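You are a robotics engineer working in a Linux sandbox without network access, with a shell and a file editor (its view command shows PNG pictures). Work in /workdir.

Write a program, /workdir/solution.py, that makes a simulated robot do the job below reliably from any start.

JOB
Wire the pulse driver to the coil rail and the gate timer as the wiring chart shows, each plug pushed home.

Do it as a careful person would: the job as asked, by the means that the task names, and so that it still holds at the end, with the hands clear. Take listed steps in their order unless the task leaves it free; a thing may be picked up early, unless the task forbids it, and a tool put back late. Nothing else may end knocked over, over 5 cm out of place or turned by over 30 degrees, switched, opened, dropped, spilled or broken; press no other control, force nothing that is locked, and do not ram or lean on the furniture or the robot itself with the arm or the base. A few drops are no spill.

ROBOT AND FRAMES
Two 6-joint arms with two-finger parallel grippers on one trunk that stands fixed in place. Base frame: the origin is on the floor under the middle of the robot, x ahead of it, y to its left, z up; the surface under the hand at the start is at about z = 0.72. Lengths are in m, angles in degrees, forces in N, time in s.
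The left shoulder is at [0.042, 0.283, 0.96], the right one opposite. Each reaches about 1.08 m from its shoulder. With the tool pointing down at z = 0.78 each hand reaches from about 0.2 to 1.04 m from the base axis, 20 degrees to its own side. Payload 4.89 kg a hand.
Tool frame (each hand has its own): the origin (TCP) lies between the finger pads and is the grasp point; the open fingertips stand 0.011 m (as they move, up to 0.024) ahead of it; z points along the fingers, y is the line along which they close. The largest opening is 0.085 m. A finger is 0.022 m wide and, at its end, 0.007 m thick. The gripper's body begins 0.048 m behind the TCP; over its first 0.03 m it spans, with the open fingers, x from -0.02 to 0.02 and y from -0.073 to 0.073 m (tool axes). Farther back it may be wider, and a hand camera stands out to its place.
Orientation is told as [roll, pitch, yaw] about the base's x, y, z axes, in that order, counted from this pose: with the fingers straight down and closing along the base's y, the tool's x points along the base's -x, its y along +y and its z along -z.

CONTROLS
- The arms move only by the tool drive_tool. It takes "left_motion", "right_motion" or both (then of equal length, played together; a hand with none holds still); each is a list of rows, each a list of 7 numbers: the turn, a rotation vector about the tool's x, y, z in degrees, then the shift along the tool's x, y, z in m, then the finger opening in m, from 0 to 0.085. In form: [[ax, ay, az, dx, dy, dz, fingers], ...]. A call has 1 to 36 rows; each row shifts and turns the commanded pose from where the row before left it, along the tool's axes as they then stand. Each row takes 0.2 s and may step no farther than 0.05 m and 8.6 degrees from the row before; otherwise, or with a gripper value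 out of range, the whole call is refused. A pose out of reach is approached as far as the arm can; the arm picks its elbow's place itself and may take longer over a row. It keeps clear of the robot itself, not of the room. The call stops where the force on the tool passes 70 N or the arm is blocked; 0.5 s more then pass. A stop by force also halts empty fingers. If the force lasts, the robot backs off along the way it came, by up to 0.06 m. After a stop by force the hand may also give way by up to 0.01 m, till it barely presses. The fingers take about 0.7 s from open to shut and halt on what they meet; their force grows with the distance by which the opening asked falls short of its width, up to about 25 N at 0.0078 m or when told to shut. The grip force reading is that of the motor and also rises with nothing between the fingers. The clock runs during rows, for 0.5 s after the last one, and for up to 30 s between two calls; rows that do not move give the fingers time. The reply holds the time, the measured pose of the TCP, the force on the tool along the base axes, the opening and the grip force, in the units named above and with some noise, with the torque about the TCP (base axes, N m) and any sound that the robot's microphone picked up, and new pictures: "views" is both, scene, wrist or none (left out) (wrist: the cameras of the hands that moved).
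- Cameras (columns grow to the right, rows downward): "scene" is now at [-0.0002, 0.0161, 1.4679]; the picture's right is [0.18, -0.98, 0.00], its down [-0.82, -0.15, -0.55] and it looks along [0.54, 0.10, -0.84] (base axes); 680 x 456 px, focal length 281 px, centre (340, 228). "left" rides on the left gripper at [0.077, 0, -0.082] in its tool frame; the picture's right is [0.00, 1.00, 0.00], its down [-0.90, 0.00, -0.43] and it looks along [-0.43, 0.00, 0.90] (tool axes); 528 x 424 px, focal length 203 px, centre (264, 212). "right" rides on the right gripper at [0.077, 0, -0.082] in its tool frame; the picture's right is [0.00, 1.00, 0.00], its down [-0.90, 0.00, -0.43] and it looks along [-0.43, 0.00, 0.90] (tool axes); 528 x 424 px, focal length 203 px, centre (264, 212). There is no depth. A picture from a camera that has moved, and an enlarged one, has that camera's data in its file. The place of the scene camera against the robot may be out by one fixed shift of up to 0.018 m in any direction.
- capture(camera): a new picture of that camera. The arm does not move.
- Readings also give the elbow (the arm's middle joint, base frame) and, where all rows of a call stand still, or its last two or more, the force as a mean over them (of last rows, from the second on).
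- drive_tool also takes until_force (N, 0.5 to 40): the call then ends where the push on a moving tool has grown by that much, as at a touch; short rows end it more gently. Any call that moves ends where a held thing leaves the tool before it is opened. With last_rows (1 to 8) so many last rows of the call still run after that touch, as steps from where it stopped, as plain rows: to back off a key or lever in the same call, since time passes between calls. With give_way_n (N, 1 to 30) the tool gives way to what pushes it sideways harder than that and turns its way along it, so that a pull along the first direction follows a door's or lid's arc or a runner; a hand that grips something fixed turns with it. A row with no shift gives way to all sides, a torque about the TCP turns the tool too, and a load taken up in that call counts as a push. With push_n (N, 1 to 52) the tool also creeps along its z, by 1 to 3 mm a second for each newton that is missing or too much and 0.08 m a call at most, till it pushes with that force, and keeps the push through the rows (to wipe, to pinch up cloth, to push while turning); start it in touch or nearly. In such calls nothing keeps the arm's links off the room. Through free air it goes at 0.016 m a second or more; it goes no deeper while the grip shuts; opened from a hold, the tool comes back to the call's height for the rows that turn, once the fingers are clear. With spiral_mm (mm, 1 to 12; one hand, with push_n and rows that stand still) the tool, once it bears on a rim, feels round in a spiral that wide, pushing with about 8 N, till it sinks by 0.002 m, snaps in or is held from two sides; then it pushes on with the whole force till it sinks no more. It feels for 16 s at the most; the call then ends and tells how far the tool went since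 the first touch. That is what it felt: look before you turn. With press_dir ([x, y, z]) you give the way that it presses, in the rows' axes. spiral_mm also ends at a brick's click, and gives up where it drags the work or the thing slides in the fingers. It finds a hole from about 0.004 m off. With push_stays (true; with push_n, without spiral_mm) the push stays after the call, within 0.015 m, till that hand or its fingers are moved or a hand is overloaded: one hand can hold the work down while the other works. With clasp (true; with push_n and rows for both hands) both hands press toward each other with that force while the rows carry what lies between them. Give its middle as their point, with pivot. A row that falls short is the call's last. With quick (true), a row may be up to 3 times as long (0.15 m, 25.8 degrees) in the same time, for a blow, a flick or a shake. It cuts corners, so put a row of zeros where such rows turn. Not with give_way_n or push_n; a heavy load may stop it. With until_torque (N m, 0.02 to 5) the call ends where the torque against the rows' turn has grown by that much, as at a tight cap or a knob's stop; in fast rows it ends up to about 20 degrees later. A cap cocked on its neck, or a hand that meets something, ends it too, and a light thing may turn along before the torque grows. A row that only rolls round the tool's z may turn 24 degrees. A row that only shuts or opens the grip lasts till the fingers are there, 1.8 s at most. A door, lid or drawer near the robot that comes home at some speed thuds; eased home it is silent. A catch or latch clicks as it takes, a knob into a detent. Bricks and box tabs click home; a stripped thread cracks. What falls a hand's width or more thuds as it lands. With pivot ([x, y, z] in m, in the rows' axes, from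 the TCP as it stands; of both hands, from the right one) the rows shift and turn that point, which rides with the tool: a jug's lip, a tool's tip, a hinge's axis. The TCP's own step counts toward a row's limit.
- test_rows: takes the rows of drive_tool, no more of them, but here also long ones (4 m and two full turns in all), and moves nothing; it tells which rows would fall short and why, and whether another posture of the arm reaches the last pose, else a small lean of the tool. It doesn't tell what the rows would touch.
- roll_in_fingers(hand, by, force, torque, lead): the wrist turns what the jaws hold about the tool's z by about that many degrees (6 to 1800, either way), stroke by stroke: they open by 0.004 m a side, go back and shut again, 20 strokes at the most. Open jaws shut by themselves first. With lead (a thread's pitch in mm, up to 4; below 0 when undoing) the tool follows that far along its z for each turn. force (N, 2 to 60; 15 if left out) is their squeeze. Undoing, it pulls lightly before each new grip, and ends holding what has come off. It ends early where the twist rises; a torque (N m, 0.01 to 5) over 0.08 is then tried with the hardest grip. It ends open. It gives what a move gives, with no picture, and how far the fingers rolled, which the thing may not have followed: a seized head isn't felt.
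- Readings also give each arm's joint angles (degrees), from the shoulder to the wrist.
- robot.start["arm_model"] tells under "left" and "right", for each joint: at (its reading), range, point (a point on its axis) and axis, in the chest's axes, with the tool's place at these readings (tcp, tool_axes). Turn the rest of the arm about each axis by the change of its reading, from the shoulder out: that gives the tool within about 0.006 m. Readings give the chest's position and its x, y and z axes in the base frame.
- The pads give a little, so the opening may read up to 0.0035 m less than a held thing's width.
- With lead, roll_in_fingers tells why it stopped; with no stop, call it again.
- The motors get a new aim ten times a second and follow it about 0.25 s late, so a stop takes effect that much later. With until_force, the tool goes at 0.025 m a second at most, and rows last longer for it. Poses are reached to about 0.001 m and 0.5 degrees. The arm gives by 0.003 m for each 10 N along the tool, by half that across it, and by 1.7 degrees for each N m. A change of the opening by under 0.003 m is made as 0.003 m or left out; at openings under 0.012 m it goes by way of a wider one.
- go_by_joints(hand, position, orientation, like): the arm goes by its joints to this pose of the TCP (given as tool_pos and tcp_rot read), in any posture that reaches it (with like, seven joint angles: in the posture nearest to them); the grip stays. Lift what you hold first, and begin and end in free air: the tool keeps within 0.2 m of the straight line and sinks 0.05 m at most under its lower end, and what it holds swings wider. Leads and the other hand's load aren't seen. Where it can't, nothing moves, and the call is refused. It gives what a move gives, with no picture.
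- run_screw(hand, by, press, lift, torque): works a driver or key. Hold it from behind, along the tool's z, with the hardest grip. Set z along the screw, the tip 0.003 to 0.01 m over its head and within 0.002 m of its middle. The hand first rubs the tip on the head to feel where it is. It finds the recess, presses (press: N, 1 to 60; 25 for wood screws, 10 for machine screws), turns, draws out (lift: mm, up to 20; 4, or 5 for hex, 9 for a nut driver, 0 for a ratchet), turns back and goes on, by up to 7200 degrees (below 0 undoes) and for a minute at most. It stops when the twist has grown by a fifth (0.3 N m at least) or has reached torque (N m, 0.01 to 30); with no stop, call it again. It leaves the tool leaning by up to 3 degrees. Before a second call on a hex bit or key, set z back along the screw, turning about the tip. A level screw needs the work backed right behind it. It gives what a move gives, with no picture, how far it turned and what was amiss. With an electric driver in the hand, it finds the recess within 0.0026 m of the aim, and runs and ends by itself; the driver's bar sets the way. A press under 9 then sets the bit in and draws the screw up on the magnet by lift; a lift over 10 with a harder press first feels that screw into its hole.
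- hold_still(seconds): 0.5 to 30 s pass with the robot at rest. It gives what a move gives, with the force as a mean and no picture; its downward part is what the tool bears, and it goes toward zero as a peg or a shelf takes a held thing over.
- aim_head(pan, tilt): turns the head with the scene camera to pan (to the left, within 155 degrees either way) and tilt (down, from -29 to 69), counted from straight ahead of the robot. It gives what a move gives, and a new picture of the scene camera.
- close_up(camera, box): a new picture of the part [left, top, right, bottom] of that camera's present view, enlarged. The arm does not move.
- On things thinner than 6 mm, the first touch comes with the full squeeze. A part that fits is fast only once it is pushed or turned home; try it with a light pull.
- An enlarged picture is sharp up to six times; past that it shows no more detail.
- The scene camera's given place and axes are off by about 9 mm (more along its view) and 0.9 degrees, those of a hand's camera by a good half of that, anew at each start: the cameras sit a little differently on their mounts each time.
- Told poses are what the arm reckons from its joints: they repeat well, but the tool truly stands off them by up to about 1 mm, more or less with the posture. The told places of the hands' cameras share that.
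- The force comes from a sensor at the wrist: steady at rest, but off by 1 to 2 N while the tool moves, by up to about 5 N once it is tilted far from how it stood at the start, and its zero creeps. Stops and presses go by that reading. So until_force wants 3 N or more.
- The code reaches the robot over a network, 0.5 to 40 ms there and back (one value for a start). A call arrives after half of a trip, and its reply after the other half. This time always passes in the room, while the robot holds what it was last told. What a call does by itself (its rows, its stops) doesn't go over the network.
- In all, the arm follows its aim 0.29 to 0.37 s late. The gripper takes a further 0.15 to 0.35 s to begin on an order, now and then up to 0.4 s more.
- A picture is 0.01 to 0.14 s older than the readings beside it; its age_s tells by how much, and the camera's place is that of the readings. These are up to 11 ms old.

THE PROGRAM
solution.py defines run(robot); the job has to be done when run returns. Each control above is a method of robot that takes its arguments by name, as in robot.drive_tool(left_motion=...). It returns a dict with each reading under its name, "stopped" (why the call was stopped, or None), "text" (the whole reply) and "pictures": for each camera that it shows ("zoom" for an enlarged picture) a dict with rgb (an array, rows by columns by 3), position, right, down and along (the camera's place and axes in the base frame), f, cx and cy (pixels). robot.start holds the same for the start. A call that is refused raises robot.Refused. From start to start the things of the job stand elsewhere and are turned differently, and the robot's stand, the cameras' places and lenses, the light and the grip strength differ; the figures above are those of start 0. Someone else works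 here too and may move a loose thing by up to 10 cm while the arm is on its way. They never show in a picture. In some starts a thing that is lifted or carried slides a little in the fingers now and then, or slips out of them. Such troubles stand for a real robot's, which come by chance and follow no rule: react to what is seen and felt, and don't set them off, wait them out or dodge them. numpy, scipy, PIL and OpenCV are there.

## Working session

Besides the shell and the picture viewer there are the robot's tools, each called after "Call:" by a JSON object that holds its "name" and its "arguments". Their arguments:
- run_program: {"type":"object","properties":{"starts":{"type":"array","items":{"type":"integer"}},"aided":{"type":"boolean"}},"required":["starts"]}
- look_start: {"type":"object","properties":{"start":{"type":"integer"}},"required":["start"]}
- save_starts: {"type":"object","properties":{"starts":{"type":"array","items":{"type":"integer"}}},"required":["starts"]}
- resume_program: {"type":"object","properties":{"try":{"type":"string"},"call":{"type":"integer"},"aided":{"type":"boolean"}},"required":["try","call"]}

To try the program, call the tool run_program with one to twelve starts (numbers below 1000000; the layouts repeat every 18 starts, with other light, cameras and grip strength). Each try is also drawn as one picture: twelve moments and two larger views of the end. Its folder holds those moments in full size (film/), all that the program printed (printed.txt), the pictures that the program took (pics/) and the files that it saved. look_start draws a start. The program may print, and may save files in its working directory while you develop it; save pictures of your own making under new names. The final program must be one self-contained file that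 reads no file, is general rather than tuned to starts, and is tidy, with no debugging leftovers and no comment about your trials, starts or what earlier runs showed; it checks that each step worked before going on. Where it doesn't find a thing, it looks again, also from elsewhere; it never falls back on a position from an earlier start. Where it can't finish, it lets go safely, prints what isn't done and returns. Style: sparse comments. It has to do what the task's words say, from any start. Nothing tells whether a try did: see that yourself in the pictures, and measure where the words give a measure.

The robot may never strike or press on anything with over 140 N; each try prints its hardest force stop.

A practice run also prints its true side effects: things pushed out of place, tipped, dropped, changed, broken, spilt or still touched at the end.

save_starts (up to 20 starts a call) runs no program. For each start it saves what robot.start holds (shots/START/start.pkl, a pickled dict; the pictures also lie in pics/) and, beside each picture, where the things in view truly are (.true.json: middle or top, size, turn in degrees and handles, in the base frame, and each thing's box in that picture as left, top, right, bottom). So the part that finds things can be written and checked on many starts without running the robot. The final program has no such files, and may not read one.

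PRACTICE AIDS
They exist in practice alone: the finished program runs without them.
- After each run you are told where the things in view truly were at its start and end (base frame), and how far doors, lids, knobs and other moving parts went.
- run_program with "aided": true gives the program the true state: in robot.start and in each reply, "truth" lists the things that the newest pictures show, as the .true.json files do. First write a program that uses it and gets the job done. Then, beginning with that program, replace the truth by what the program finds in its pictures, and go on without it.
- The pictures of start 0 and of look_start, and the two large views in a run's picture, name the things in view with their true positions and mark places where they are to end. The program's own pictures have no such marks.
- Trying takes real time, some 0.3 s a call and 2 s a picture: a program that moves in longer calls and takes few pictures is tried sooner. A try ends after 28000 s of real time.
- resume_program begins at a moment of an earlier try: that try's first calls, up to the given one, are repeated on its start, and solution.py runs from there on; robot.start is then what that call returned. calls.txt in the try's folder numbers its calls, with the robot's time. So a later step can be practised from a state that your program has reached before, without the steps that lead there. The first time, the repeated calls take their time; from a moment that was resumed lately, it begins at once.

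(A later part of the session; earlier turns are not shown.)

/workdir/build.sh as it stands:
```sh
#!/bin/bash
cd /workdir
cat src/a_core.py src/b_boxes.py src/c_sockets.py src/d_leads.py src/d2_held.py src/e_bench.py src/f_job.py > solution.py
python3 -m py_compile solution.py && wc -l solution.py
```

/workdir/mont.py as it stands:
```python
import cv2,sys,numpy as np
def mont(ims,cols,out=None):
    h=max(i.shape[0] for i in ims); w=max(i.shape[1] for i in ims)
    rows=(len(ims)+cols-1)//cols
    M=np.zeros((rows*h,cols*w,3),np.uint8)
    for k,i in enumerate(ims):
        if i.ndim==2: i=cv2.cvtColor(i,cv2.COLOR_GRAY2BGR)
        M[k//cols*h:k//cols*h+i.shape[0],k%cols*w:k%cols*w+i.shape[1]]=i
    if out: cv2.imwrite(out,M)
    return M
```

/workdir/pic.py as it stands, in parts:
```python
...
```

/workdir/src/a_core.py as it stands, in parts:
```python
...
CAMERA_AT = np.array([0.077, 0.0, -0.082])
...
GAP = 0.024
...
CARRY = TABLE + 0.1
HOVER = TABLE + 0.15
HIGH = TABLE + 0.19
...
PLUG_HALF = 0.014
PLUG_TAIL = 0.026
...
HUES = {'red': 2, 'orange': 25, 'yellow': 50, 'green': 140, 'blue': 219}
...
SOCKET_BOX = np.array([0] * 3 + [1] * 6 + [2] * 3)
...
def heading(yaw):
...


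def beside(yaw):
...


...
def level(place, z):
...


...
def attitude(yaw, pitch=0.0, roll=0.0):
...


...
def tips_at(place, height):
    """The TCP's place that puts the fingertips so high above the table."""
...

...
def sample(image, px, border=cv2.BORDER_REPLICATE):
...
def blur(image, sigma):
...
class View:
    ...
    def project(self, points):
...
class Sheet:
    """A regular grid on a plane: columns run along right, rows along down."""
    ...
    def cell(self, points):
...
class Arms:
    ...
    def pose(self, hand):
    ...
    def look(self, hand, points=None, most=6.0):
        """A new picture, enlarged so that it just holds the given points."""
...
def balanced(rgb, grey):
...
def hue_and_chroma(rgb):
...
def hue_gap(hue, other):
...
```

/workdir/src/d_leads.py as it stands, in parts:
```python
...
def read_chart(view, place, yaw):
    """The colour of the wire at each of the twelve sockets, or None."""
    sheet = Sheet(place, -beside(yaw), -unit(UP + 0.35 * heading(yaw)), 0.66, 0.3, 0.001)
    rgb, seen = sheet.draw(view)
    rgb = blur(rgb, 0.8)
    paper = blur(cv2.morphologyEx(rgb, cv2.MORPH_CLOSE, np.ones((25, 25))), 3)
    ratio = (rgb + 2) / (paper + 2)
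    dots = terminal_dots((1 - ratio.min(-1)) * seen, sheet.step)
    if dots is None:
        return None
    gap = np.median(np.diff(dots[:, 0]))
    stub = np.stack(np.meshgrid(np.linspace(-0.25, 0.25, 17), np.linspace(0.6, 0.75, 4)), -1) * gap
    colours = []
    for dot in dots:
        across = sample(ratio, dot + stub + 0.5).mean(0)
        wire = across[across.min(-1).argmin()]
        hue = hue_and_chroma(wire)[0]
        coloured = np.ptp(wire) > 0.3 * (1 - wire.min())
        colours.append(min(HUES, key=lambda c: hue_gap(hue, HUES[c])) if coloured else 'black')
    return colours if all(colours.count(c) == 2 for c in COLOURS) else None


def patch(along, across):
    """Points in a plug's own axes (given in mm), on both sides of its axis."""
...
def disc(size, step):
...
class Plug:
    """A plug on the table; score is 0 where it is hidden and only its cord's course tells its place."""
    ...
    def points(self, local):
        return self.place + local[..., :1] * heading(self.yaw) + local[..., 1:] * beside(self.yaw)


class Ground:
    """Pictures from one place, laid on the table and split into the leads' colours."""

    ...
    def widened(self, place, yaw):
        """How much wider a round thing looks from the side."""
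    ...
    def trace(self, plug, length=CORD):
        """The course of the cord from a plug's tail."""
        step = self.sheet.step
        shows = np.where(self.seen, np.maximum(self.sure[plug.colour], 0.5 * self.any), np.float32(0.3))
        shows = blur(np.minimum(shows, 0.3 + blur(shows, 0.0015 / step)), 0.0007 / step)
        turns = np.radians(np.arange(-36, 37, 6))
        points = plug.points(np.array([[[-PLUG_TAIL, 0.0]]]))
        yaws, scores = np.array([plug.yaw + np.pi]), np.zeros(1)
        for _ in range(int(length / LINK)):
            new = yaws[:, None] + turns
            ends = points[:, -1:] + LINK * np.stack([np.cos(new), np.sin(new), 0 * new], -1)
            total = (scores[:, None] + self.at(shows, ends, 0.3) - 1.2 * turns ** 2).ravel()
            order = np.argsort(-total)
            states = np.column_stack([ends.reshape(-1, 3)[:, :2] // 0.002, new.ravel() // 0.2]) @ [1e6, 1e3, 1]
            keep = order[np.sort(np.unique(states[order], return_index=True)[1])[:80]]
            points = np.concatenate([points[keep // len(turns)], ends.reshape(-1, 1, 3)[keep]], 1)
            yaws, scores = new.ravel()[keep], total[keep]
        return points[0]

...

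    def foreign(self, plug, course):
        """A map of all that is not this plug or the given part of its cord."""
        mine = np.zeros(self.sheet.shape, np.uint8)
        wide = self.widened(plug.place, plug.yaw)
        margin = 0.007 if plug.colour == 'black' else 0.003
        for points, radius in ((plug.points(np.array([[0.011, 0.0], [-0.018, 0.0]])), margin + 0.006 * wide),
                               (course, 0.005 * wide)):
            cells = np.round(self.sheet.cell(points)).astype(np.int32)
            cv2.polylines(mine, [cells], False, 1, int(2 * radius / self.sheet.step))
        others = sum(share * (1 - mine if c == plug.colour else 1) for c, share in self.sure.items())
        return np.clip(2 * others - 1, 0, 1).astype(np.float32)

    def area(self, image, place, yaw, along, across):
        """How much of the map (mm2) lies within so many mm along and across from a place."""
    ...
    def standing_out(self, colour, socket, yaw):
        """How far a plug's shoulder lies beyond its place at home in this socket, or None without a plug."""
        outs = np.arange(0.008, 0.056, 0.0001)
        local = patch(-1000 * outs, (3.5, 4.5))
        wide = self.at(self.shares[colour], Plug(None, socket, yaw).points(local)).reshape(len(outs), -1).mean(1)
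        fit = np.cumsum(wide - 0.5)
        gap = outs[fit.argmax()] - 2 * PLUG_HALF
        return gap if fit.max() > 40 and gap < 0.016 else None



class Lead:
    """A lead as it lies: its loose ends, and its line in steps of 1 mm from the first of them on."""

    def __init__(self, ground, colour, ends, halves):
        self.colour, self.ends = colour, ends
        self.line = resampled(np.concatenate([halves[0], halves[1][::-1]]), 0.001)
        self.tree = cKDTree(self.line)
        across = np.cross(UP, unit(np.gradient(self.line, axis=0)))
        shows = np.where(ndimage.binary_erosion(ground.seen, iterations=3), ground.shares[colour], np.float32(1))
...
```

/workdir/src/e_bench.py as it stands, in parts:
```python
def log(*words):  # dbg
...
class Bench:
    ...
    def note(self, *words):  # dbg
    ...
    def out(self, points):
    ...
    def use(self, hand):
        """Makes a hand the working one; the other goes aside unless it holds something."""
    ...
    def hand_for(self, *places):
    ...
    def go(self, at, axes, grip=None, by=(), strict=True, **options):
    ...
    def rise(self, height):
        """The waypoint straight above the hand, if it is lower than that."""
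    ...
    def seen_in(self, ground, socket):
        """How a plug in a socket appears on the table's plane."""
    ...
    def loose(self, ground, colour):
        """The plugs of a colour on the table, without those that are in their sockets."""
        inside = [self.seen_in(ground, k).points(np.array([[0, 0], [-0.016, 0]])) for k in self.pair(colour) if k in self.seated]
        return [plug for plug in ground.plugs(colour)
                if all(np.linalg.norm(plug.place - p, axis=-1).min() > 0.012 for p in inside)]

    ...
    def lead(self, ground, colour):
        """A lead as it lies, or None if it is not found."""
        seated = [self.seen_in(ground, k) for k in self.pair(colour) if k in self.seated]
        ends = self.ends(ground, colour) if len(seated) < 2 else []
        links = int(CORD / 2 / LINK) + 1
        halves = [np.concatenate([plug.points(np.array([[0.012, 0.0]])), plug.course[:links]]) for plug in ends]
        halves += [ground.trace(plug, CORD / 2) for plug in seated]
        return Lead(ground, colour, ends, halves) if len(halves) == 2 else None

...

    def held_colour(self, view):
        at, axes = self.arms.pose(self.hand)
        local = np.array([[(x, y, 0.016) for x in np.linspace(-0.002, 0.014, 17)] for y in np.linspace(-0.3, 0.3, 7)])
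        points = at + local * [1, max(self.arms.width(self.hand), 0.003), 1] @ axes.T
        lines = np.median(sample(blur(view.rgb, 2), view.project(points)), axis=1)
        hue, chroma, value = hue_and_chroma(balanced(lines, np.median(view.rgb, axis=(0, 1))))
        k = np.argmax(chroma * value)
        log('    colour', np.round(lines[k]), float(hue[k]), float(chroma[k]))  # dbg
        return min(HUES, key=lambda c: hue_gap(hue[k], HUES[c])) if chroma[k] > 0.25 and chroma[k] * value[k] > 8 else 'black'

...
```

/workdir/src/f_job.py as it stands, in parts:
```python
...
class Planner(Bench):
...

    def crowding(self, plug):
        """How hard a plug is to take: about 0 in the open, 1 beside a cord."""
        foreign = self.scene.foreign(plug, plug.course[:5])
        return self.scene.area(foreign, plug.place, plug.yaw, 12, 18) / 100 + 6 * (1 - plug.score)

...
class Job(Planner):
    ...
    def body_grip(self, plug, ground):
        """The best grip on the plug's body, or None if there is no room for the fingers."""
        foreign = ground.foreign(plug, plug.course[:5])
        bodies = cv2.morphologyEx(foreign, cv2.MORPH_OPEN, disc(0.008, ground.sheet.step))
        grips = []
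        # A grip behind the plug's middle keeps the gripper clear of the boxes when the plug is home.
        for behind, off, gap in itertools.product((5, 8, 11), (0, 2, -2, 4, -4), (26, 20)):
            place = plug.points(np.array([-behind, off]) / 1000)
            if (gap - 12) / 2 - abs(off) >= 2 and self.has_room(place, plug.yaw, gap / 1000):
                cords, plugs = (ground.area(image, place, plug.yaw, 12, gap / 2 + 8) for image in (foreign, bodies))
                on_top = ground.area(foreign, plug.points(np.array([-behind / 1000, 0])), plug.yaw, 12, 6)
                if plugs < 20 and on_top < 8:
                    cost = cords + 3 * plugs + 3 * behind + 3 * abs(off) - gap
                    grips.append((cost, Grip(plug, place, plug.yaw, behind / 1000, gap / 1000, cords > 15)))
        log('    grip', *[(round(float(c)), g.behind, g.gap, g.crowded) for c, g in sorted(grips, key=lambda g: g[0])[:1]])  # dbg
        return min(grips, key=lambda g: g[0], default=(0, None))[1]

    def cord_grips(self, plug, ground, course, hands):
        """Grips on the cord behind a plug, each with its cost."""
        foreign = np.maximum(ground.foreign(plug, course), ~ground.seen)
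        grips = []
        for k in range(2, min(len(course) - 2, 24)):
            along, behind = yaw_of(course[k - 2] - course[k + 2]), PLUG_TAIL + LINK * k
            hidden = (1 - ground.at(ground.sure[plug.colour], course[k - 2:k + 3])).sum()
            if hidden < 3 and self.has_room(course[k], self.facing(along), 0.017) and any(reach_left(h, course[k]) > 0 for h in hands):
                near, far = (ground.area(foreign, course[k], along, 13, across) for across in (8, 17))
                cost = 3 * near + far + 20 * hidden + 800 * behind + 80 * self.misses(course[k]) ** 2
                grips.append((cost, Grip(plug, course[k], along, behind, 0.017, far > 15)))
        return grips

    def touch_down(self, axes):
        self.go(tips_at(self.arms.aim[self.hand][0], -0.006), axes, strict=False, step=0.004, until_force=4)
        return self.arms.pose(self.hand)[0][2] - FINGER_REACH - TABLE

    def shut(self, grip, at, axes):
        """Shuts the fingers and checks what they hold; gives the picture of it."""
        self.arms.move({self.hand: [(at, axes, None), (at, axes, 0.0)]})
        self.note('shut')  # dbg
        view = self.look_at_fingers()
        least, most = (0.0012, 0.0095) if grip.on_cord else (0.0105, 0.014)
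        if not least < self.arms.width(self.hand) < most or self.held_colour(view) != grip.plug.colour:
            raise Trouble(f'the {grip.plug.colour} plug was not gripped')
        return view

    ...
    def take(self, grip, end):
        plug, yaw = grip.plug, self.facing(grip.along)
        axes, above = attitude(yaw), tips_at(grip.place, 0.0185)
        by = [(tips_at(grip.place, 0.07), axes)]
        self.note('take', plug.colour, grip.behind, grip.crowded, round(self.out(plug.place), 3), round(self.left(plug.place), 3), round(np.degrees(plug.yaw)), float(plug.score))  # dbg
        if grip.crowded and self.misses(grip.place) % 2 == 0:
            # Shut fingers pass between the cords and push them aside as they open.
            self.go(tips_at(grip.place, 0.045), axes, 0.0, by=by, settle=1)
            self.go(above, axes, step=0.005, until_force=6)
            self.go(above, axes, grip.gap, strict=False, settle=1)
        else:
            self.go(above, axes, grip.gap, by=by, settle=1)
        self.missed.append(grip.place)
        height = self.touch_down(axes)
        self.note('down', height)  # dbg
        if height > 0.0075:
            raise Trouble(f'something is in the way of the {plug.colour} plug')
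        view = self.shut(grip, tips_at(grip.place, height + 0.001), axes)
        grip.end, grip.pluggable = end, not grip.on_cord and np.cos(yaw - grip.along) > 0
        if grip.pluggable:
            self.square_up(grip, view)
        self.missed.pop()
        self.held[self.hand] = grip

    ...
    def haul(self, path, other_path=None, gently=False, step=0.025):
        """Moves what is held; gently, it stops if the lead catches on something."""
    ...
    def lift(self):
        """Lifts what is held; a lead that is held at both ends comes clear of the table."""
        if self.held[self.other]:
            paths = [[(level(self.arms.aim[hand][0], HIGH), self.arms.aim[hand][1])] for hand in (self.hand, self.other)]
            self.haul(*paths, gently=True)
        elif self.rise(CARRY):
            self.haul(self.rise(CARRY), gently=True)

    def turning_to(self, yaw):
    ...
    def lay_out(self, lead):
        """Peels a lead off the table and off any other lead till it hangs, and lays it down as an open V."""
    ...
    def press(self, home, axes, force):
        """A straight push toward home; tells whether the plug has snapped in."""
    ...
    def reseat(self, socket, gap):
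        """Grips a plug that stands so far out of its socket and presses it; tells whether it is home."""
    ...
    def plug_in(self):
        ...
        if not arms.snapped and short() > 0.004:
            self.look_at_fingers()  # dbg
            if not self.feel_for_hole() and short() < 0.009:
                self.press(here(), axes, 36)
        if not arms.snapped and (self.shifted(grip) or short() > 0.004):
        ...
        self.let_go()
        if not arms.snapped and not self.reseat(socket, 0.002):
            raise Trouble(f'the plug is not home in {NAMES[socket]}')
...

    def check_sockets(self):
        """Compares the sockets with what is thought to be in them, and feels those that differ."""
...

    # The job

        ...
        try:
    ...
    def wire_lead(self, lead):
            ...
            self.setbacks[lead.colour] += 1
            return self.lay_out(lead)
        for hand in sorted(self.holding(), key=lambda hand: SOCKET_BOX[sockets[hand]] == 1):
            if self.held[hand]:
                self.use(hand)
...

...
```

View /workdir/v/a.png

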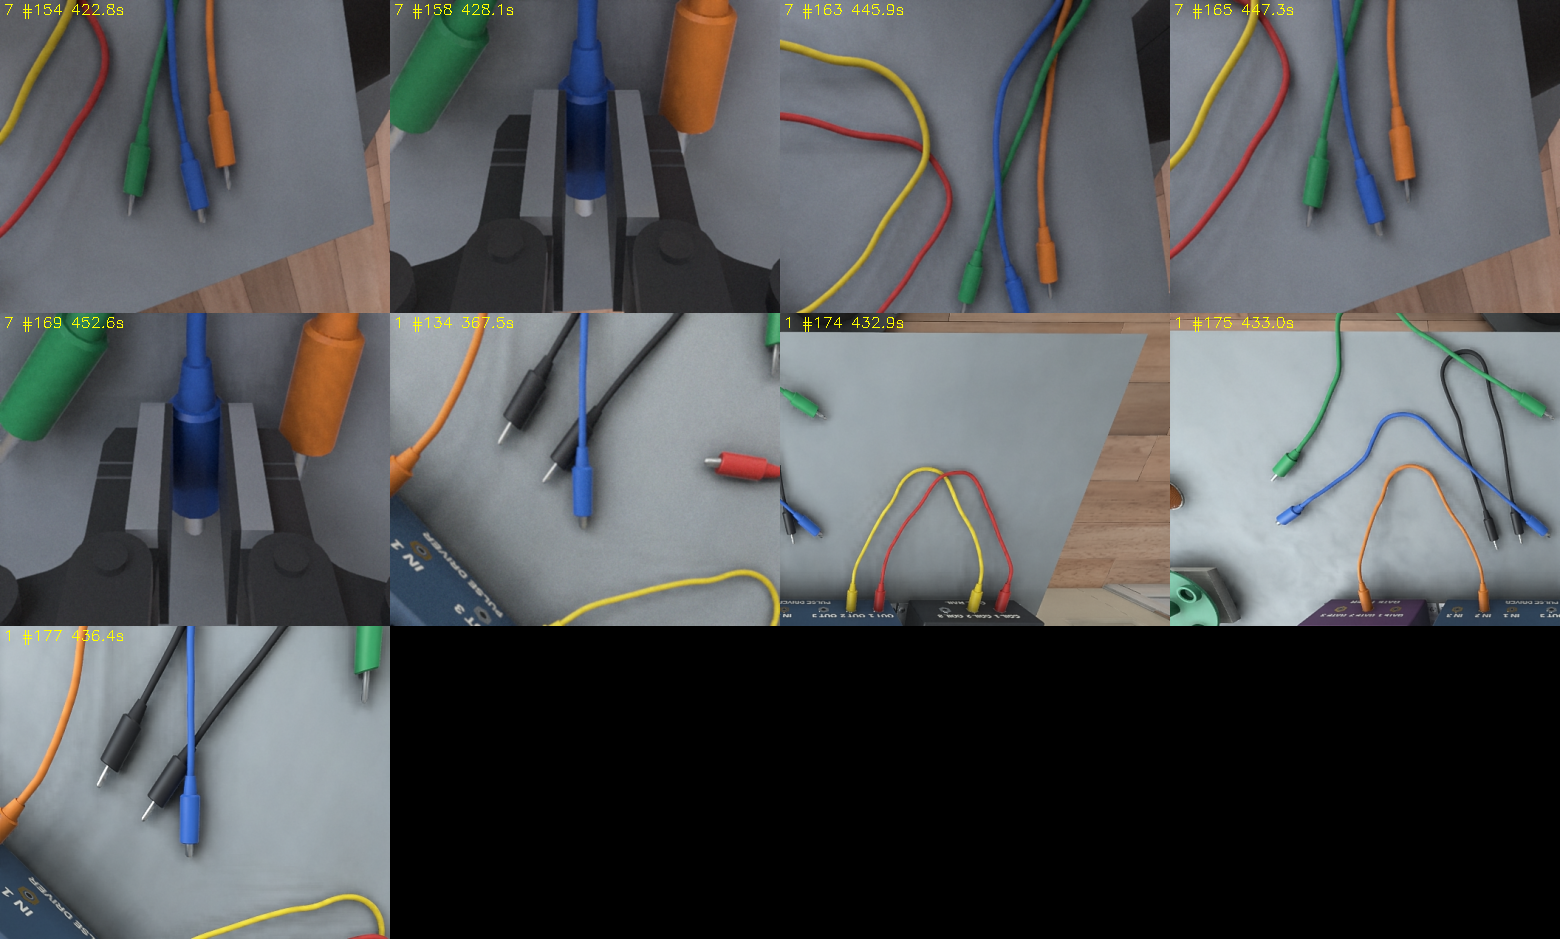

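```bash
cd /workdir; grep -h -A3 " down " runs/01[134]*/log.txt | awk '/ down /{h=$3} / shut /{if(h>0.002) print h, $(NF-2)} /TROUBLE some/{print h,"blocked"}' | sort -n | tr '\n' ';'; echo; python3 lg.py '014_start2' 'take|press|TROUBLE|spiral|regrip|laid|ready|shifted|pose' | tail -8 | cut -c1-600; python3 pic.py 4 390 014_start2:540:580 014_start2:618:650
```

```text
0.0035 0.012;0.004 0.0122;0.0042 0.0123;0.0043 0.0;0.0043 0.0031;0.0043 0.012;0.0043 0.0123;0.0044 0.0123;0.0045 0.0;0.0045 0.012;0.0045 0.0124;0.0046 0.0031;0.0046 0.0032;0.0046 0.012;0.0046 0.0124;0.0047 0.0;0.0047 0.012;0.0047 0.0124;0.0048 0.0;0.0048 0.0122;0.0048 0.0123;0.0048 0.0124;0.0049 0.0125;0.0049 0.0126;0.005 0.0122;0.0054 0.012;0.006 0.0079;0.0063 0.0124;0.0065 0.0113;0.0065 0.0115;0.0065 0.0123;0.0067 0.0112;0.0068 0.0108;0.0069 0.0124;0.0071 0.0097;0.0089 blocked;0.013 blocked;0.0132 blocked;0.0135 blocked;
473.7 take green 0.005 F 0.175 -0.21 24 0.985  l ; down 0.000  ; pose [-0.189 0.35 -0.163 -0.5 ] 0.663
495.3 take green 0.005 F 0.153 -0.238 -32 0.981  r ; down 0.000  ; pose [0.819 0.6 0.002 0. ] 0.580 ; shifted [ 0. -0.25 0. 0. ] 0.694 ; ready GATE 1 [-19.694 -0.160 0.063] 0.017 0.018  ; p22(-0,0) r SNAP ; shifted [ 0.188 0.15 0.164 -0.5 ] 0.692 ; ready IN 1 [-19.874 -0.295 0.562] 0.018 0.018  ; p22(-13,-0) l ; spiral  ; p36(1,-0) l SNAP
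542.9 take black 0.005 F 0.185 -0.014 -73 0.978  r ; down 0.000  ; pose [0.898 0.85 0.071 0.5 ] 0.698
550.9 take black 0.005 F 0.129 0.272 43 0.901  l ; down 0.000  ; pose [ 2.716 -0.35 -1.617 4.400] 0.664 ; shifted [-0.062 -0.25 -1.310 1.700] 0.712 ; ready GATE 3 [-20.447 0.445 0.170] 0.018 0.017  ; p22(-6,0) r ; p36(3,-2) r ; shifted [ 8.299 -0.35 -1.134 -3.100] 0.659
577.2 TROUBLE the plug did not go into GATE 3  r F[-0.5, -0.4, 0.1] w0.0119 ; shifted [0.266 1. 0.227 0. ] 0.702 ; ready IN 3 [-19.546 0.291 -1.075] 0.015 0.017  ; p22(-1,1) l SNAP ; laid 0.145 -0.309 -74 
605.1 TROUBLE the black lead is not plugged in  r F[-0.3, 0.0, 0.3] w0.0208
605.1 TROUBLE the black lead needs another go  r F[-0.3, 0.0, 0.3] w0.0208
625.9 take black 0.005 F 0.148 -0.3 -71 0.959  r ; down 0.000  ; pose [ 0.501 1.05 -0.877 3.400] 0.632 ; shifted [-1.173 -0.75 -0.285 -0.5 ] 0.692 ; ready GATE 3 [-20.204 -0.639 0.481] 0.020 0.017  ; p22(-13,-0) r ; spiral  ; p36(6,-2) r SNAP
12
```

View /workdir/v/a.png

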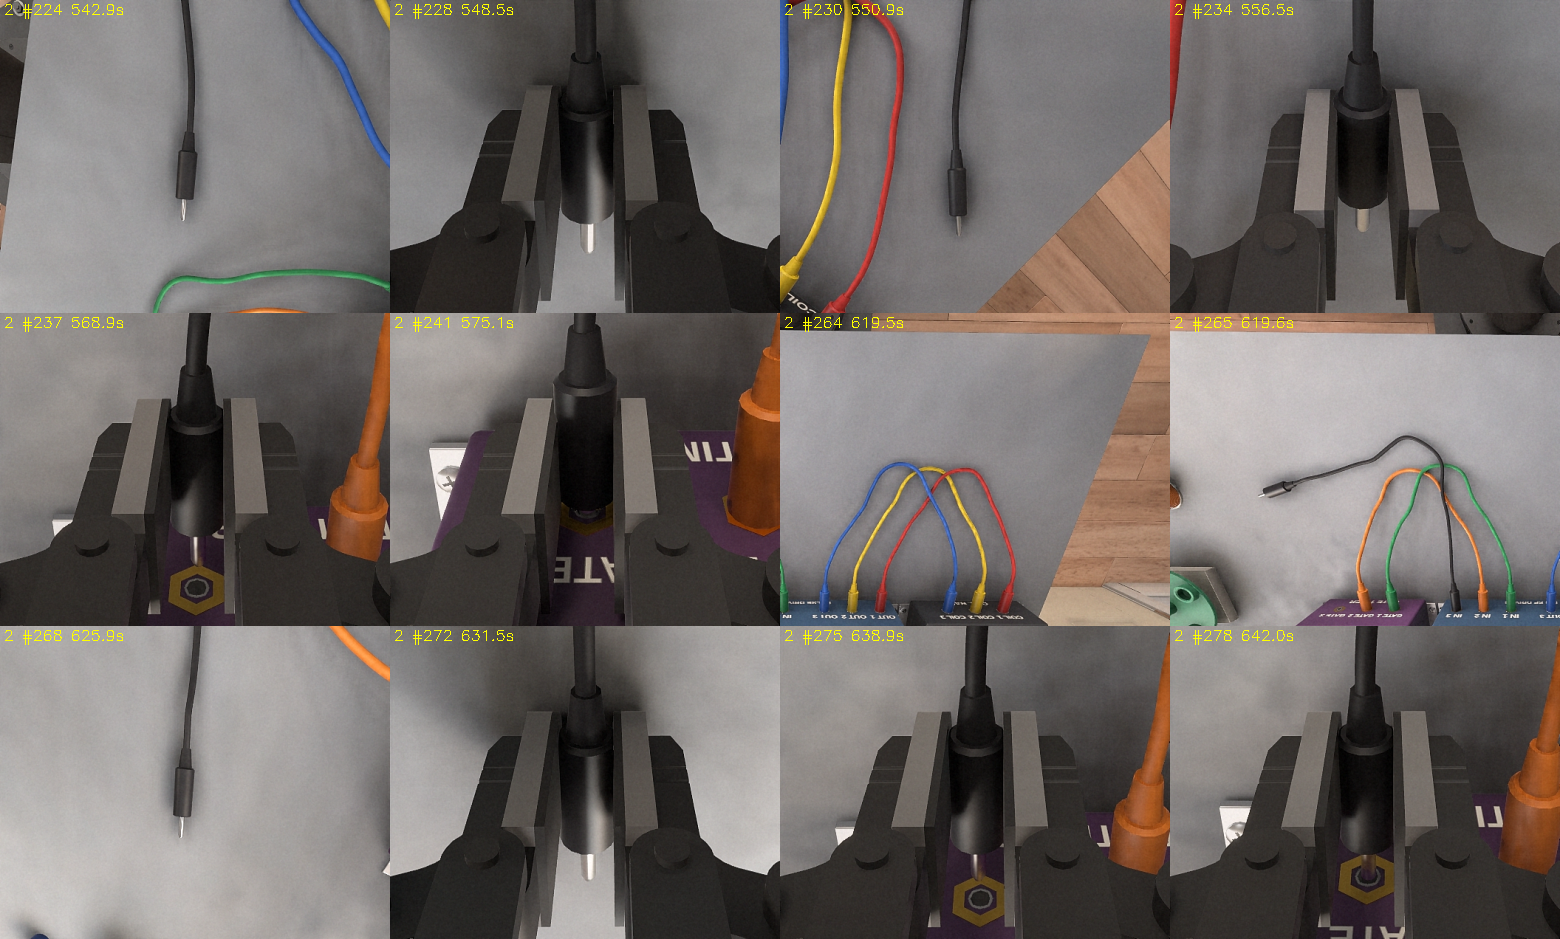

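```bash
cd /workdir; cp -r src src_v4; python3 - <<'E'
def sub(p,a,b):
    s=open(p).read(); assert s.count(a)==1,(p,a,s.count(a)); open(p,'w').write(s.replace(a,b))
p='src/d_leads.py'
sub(p,'''    def foreign(self, plug, course):
        """A map of all that is not this plug or the given part of its cord."""
        mine = np.zeros(self.sheet.shape, np.uint8)
        wide = self.widened(plug.place, plug.yaw)
        margin = 0.007 if plug.colour == 'black' else 0.003
        for points, radius in ((plug.points(np.array([[0.011, 0.0], [-0.018, 0.0]])), margin + 0.006 * wide),
                               (course, 0.005 * wide)):
            cells = np.round(self.sheet.cell(points)).astype(np.int32)
            cv2.polylines(mine, [cells], False, 1, int(2 * radius / self.sheet.step))
''','''    def strokes(self, lines):
        """A map of these lines, each given with its width."""
        image = np.zeros(self.sheet.shape, np.float32)
        for points, width in lines:
            cells = np.round(self.sheet.cell(points)).astype(np.int32)
            cv2.polylines(image, [cells], False, 1, int(width / self.sheet.step))
        return image

    def foreign(self, plug, course):
        """A map of all that is not this plug or the given part of its cord."""
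        wide = self.widened(plug.place, plug.yaw)
        margin = 0.014 if plug.colour == 'black' else 0.006
        mine = self.strokes([(plug.axis(0.011, -0.018), margin + 0.012 * wide), (course, 0.01 * wide)])
''')
sub(p,'''        return self.place + local[..., :1] * heading(self.yaw) + local[..., 1:] * beside(self.yaw)
''','''        return self.place + local[..., :1] * heading(self.yaw) + local[..., 1:] * beside(self.yaw)

    def axis(self, *distances):
        return self.place + np.outer(distances, heading(self.yaw))
''')
sub(p,"points = plug.points(np.array([[[-PLUG_TAIL, 0.0]]]))","points = plug.axis(-PLUG_TAIL)[None]")
sub(p,'''        gap = outs[fit.argmax()] - 2 * PLUG_HALF
        return gap if fit.max() > 40 and gap < 0.016 else None

''','''        gap = outs[fit.argmax()] - 2 * PLUG_HALF
        return gap if fit.max() > 40 and gap < 0.016 else None


def exact_gap(view, socket, yaw, gap):
    """How far a plug stands out of its socket, refined by the end of its sleeve."""
    gaps = gap + np.arange(-0.0025, 0.0025, 0.0001)
    points = Plug(None, socket, yaw).points(patch(-38 - 1000 * gaps, (2.4, 2.7)))
    colours = sample(blur(view.rgb, 0.7), view.project(points)).reshape(len(gaps), -1, 3).mean(1)
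    change = np.linalg.norm(np.diff(colours, axis=0), axis=1)
    return np.average(gaps[1:], weights=np.maximum(change - change.max() / 2, 1e-9))

''')
p='src/e_bench.py'
sub(p,"self.seen_in(ground, k).points(np.array([[0, 0], [-0.016, 0]]))","self.seen_in(ground, k).axis(0, -0.016)")
sub(p,"plug.points(np.array([[0.012, 0.0]]))","plug.axis(0.012)")
s=open(p).read()
a=s.index("    def held_colour(self, view):")
s=s[:a]+'''    def holds_only(self, view, colour):
        """Whether the picture shows this colour between the fingers, and no other lead's."""
        at, axes = self.arms.pose(self.hand)
        local = np.array([[(x, y, 0.016) for x in np.linspace(-0.002, 0.014, 17)] for y in np.linspace(-0.4, 0.4, 9)])
        points = at + local * [1, max(self.arms.width(self.hand), 0.003), 1] @ axes.T
        lines = np.median(sample(blur(view.rgb, 2), view.project(points)), axis=1)
        hue, chroma, value = hue_and_chroma(balanced(lines, np.median(view.rgb, axis=(0, 1))))
        k = 1 + np.argmax((chroma * value)[1:-1])
        log('    colour', np.round(lines[k]), float(hue[k]), float(chroma[k]))  # dbg
        seen = nearest_colour(hue[k]) if chroma[k] > 0.25 and chroma[k] * value[k] > 8 else 'black'
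        return seen == colour and not np.any((chroma > 0.4) & (chroma * value > 15) & (hue_gap(hue, hue[k]) > 40))

    def plug_gaps(self, sockets):
        """How far the plugs in three sockets stand out beyond their places at home; empty sockets are left out."""
        middle, yaw = self.sockets[sockets[1]] - 0.025 * heading(self.yaw), self.boxes[SOCKET_BOX[sockets[1]], 3]
        self.use(self.hand_for(middle))
        self.go(level(middle + CAMERA_AT[0] * heading(yaw), HOVER + 0.04), attitude(yaw), GAP,
                by=self.rise(HOVER), settle=1)
        sheet = Sheet(middle - 0.015 * heading(yaw), -beside(yaw), -heading(yaw), 0.14, 0.08, 0.0004)
        view = self.arms.look(self.hand, sheet.points()[::20, ::20])
        ground = self.ground([view], sheet)
        gaps = {k: ground.standing_out(self.chart[k], self.sockets[k], yaw) for k in sockets}
        gaps = {k: exact_gap(view, self.sockets[k], yaw, gap) for k, gap in gaps.items() if gap is not None}
        self.note('gaps', {k: round(float(g) * 1000, 1) for k, g in gaps.items()})  # dbg
        return gaps
'''
open(p,'w').write(s)
sub('src/d_leads.py',"colours.append(min(HUES, key=lambda c: hue_gap(hue, HUES[c])) if coloured else 'black')","colours.append(nearest_colour(hue) if coloured else 'black')")
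s=open('src/a_core.py').read()
s+='''

def nearest_colour(hue):
    return min(HUES, key=lambda colour: hue_gap(hue, HUES[colour]))
'''
open('src/a_core.py','w').write(s)
p='src/f_job.py'
sub(p,'''    def crowding(self, plug):
        """How hard a plug is to take: about 0 in the open, 1 beside a cord."""
        foreign = self.scene.foreign(plug, plug.course[:5])
''','''    def other_plugs(self, ground, colour):
        """A map of the other leads' loose plugs with their bare pins, which hardly show by colour."""
        ends = [end for c, lead in self.leads.items() if c != colour for end in lead.ends if end.score > 0]
        return ground.strokes([(end.axis(-0.009, 0.009), 0.01) for end in ends]
                              + [(end.axis(0.014, 0.025), 0.005) for end in ends])

    def crowding(self, plug):
        """How hard a plug is to take: about 0 in the open, 1 beside a cord."""
        foreign = np.maximum(self.scene.foreign(plug, plug.course[:5]), self.other_plugs(self.scene, plug.colour))
''')
sub(p,'''        bodies = cv2.morphologyEx(foreign, cv2.MORPH_OPEN, disc(0.008, ground.sheet.step))
''','''        bodies = cv2.morphologyEx(foreign, cv2.MORPH_OPEN, disc(0.008, ground.sheet.step))
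        bodies = np.maximum(bodies, self.other_plugs(ground, plug.colour))
''')
sub(p,"on_top = ground.area(foreign, plug.points(np.array([-behind / 1000, 0])), plug.yaw, 12, 6)","on_top = ground.area(foreign, plug.axis(-behind / 1000)[0], plug.yaw, 12, 6)")
sub(p,"        foreign = np.maximum(ground.foreign(plug, course), ~ground.seen)\n","        foreign = np.max([ground.foreign(plug, course), self.other_plugs(ground, plug.colour), ~ground.seen], axis=0)\n")
sub(p,'''        self.go(tips_at(self.arms.aim[self.hand][0], -0.006), axes, strict=False, step=0.004, until_force=4)
''','''        *by, last = [(tips_at(self.arms.aim[self.hand][0], height), axes) for height in np.arange(0.005, -0.007, -0.0017)]
        self.go(*last, by=by, strict=False, step=0.004, until_force=4)
''')
sub(p,"or self.held_colour(view) != grip.plug.colour:","or not self.holds_only(view, grip.plug.colour):")
sub(p,"if height > 0.0075:","if height > 0.006:")
sub(p,'''            return self.lay_out(lead)
        for hand in sorted''','''            return self.lay_out(lead)
        self.lift()
        for hand in sorted''')
sub(p,'''        if self.held[self.other]:
            paths = [[(level(self.arms.aim[hand][0], HIGH), self.arms.aim[hand][1])] for hand in (self.hand, self.other)]
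            self.haul(*paths, gently=True)
        elif self.rise(CARRY):
            self.haul(self.rise(CARRY), gently=True)
''','''        if self.held[self.other] and self.rise(HIGH):
            at, axes = self.arms.aim[self.other]
            self.haul(self.rise(HIGH), [(level(at, HIGH), axes)], gently=True)
        elif self.rise(CARRY):
            self.haul(self.rise(CARRY), gently=True)
''')
s=open(p).read()
a=s.index("    def check_sockets(self):"); b=s.index("    # The job")
s=s[:a]+'''    def check_group(self, sockets):
        """Looks at three sockets and presses what stands out or is not as expected; tells whether all was well."""
        gaps = self.plug_gaps(sockets)
        limit = min(min(gaps.values(), default=0) + 0.0005, 0.004)
        doubtful = [k for k in sockets if (k in gaps) != (k in self.seated) or gaps.get(k, limit) > limit]
        for socket in doubtful:
            gap, at = max(gaps.get(socket, 0), 0), self.sockets[socket] - 0.02 * heading(self.yaw)
            self.use(self.hand_for(at))
            self.go(level(at - gap * heading(self.yaw), CARRY), attitude(self.yaw), 0.021,
                    by=[*self.rise(HOVER), (level(at, HOVER), attitude(self.yaw))], settle=1)
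            self.arms.snapped = False
            (self.seated.add if self.reseat(socket, gap) else self.seated.discard)(socket)
        return not doubtful

    def check_sockets(self):
        for sockets in np.arange(12).reshape(4, 3).tolist():
            if not self.check_group(sockets):
                self.check_group(sockets)

'''+s[b:]
open(p,'w').write(s)
E
./build.sh; python3 -m pyflakes solution.py 2>/dev/null; grep -n "def reseat" -A16 src/f_job.py
```

```text
1655 solution.py
434:    def reseat(self, socket, gap):
435-        """Grips a plug that stands so far out of its socket and presses it; tells whether it is home."""
436-        arms, hand, yaw = self.arms, self.hand, self.boxes[SOCKET_BOX[socket], 3]
437-        way, axes = heading(yaw), attitude(yaw)
438-        home = self.sockets[socket] - (PLUG_HALF + 0.006) * way + 0.018 * UP
439-        at = home - gap * way
440-        self.go(at, axes, 0.021, strict=False, step=0.005, until_force=6)
441-        arms.move({hand: [(at, axes, None), (at, axes, 0.0)]})
442-        self.note('regrip')  # dbg
443-        gripped = arms.width(hand) > 0.0105
444-        if gripped:
445-            self.press(home, axes, 36)
446-        there = gripped and (arms.snapped or (home - arms.pose(hand)[0]) @ way < 0.004)
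447-        self.let_go()
448-        return there
449-
450-    def home_pose(self, grip):
```

```bash
cd /workdir; python3 - <<'E'
def sub(p,a,b):
    s=open(p).read(); assert s.count(a)==1,(p,a,s.count(a)); open(p,'w').write(s.replace(a,b))
p='src/f_job.py'
sub(p,"def reseat(self, socket, gap):","def reseat(self, socket, gap, force):")
sub(p,"            self.press(home, axes, 36)\n        there","            self.press(home, axes, force)\n        there")
sub(p,"self.reseat(socket, 0.002):","self.reseat(socket, 0.002, 36):")
sub(p,"def check_group(self, sockets):","def check_group(self, sockets, force):")
sub(p,"self.reseat(socket, gap) else","self.reseat(socket, gap, force) else")
sub(p,"""            if not self.check_group(sockets):
                self.check_group(sockets)""","""            if not self.check_group(sockets, 22):
                self.check_group(sockets, 36)""")
E
./build.sh; cat > exp/fake.py <<'E'
E
python3 - <<'E'
import ast,sys,builtins
src=open('/workdir/solution.py').read()
t=ast.parse(src)
defs={n.name for n in ast.walk(t) if isinstance(n,(ast.FunctionDef,ast.ClassDef))}
stores={n.id for n in ast.walk(t) if isinstance(n,ast.Name) and isinstance(n.ctx,ast.Store)}|{a.arg for n in ast.walk(t) if isinstance(n,ast.arguments) for a in n.args+([n.vararg] if n.vararg else [])+([n.kwarg] if n.kwarg else [])}
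imps={(a.asname or a.name) for n in ast.walk(t) if isinstance(n,(ast.Import,ast.ImportFrom)) for a in n.names}
loads={n.id for n in ast.walk(t) if isinstance(n,ast.Name) and isinstance(n.ctx,ast.Load)}
attrs={n.attr for n in ast.walk(t) if isinstance(n,ast.Attribute)}
print('undefined',loads-defs-stores-imps-set(dir(builtins)))
print('unused defs',defs-loads-attrs, 'unused names',stores-loads)
selfattrs={n.attr for n in ast.walk(t) if isinstance(n,ast.Attribute) and isinstance(n.value,ast.Name) and n.value.id in('self','job','ground','arms','plug','grip','lead') and isinstance(n.ctx,ast.Load)}
setattrs={n.attr for n in ast.walk(t) if isinstance(n,ast.Attribute) and isinstance(n.ctx,ast.Store)}
print('attrs?',selfattrs-defs-setattrs, 'never read', setattrs-{n.attr for n in ast.walk(t) if isinstance(n,ast.Attribute) and isinstance(n.ctx,ast.Load)})
E
python3 t_plan.py 014_start1:8 2>&1 | tail -5; cat t_plan.py | head -40
```

```text
1655 solution.py
undefined {'trouble'}
unused defs {'on_plane', 'run'} unused names {'_'}
attrs? set() never read {'picture'}
== 014_start1:8
    beneath {'black': ['green', 'blue']}
target blue [] True
   time 0.5
# offline planner on the overviews of a run:  t_plan.py run:i,j
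import sys,glob,re,json,time,types
from dev import load
from mont import mont
src=''.join(open(f'src/{n}.py').read() for n in ('a_core','b_boxes','c_sockets','d_leads','d2_held','e_bench','f_job'))
exec(src)
def log(*w): print(*w)
CH=['red','yellow','blue','red','yellow','blue','green','orange','black','green','orange','black']
BGR=dict(red=(0,0,255),orange=(0,140,255),yellow=(0,230,230),green=(0,200,0),blue=(255,80,0),black=(0,0,0))
def paint(g):
    im=np.full(g.sheet.shape+(3,),255.0)
    for c in COLOURS: im=im*(1-g.shares[c][...,None])+g.shares[c][...,None]*np.array(BGR[c])
    im[~g.seen]=200
    return im.astype(np.uint8)
def jobs(run,idx):
    d='runs/'+run
    t=open(d+'/log.txt').read()
    b=np.array([float(x) for x in re.search(r'boxes \[(.*?)\]',t,re.S).group(1).split()]).reshape(3,4)
    fs=[f for f in sorted(glob.glob(d+'/pics/*zoom.json')) if 1.07<json.load(open(f))['position'][2]<1.11 and json.load(open(f))['along'][2]<-0.85]
    states=[];seated=set();last=None;laid=dict.fromkeys(COLOURS,0);col=None
    for l in t.split('\n'):
        if ' order ' in l or l.startswith('    beneath') or l.startswith('under'): states.append((set(seated),dict(laid)))
        m=re.search(r' take (\w+)',l)
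        if m: col=m[1]
        if ' ready ' in l or 'far end' in l: laid[col]=max(laid.values())+1
        m=re.search(r' ready (\w+ \d)',l)
        if m: last=NAMES.index(m[1])
        if 'snap' in l and last is not None: seated.add(last)
    for i in idx:
        if 2*i+1>=len(fs) or i>=len(states): continue
        j=Job.__new__(Job); j.boxes=b;j.chart=CH;j.seated,j.laid=states[i];j.setbacks=dict.fromkeys(COLOURS,0);j.hand='left'
        j.target=None;j.layouts=[];j.missed=[];j.waiting=set();j.awkward=set()
        j.note=lambda *w:print(*w)
        sh=Sheet(j.spot(0.155,0,PLUG_Z),-beside(j.yaw),-heading(j.yaw),0.74,0.31,0.001)
        vs=[View(load(f[:-5])) for f in fs[2*i:2*i+2]]
        j.front=j.table_front(vs)
        j.scene=Ground(vs,sh,j.on_table(sh.points()))
        j.overview=lambda left,j=j:j.scene
        yield j
if __name__=='__main__':
```

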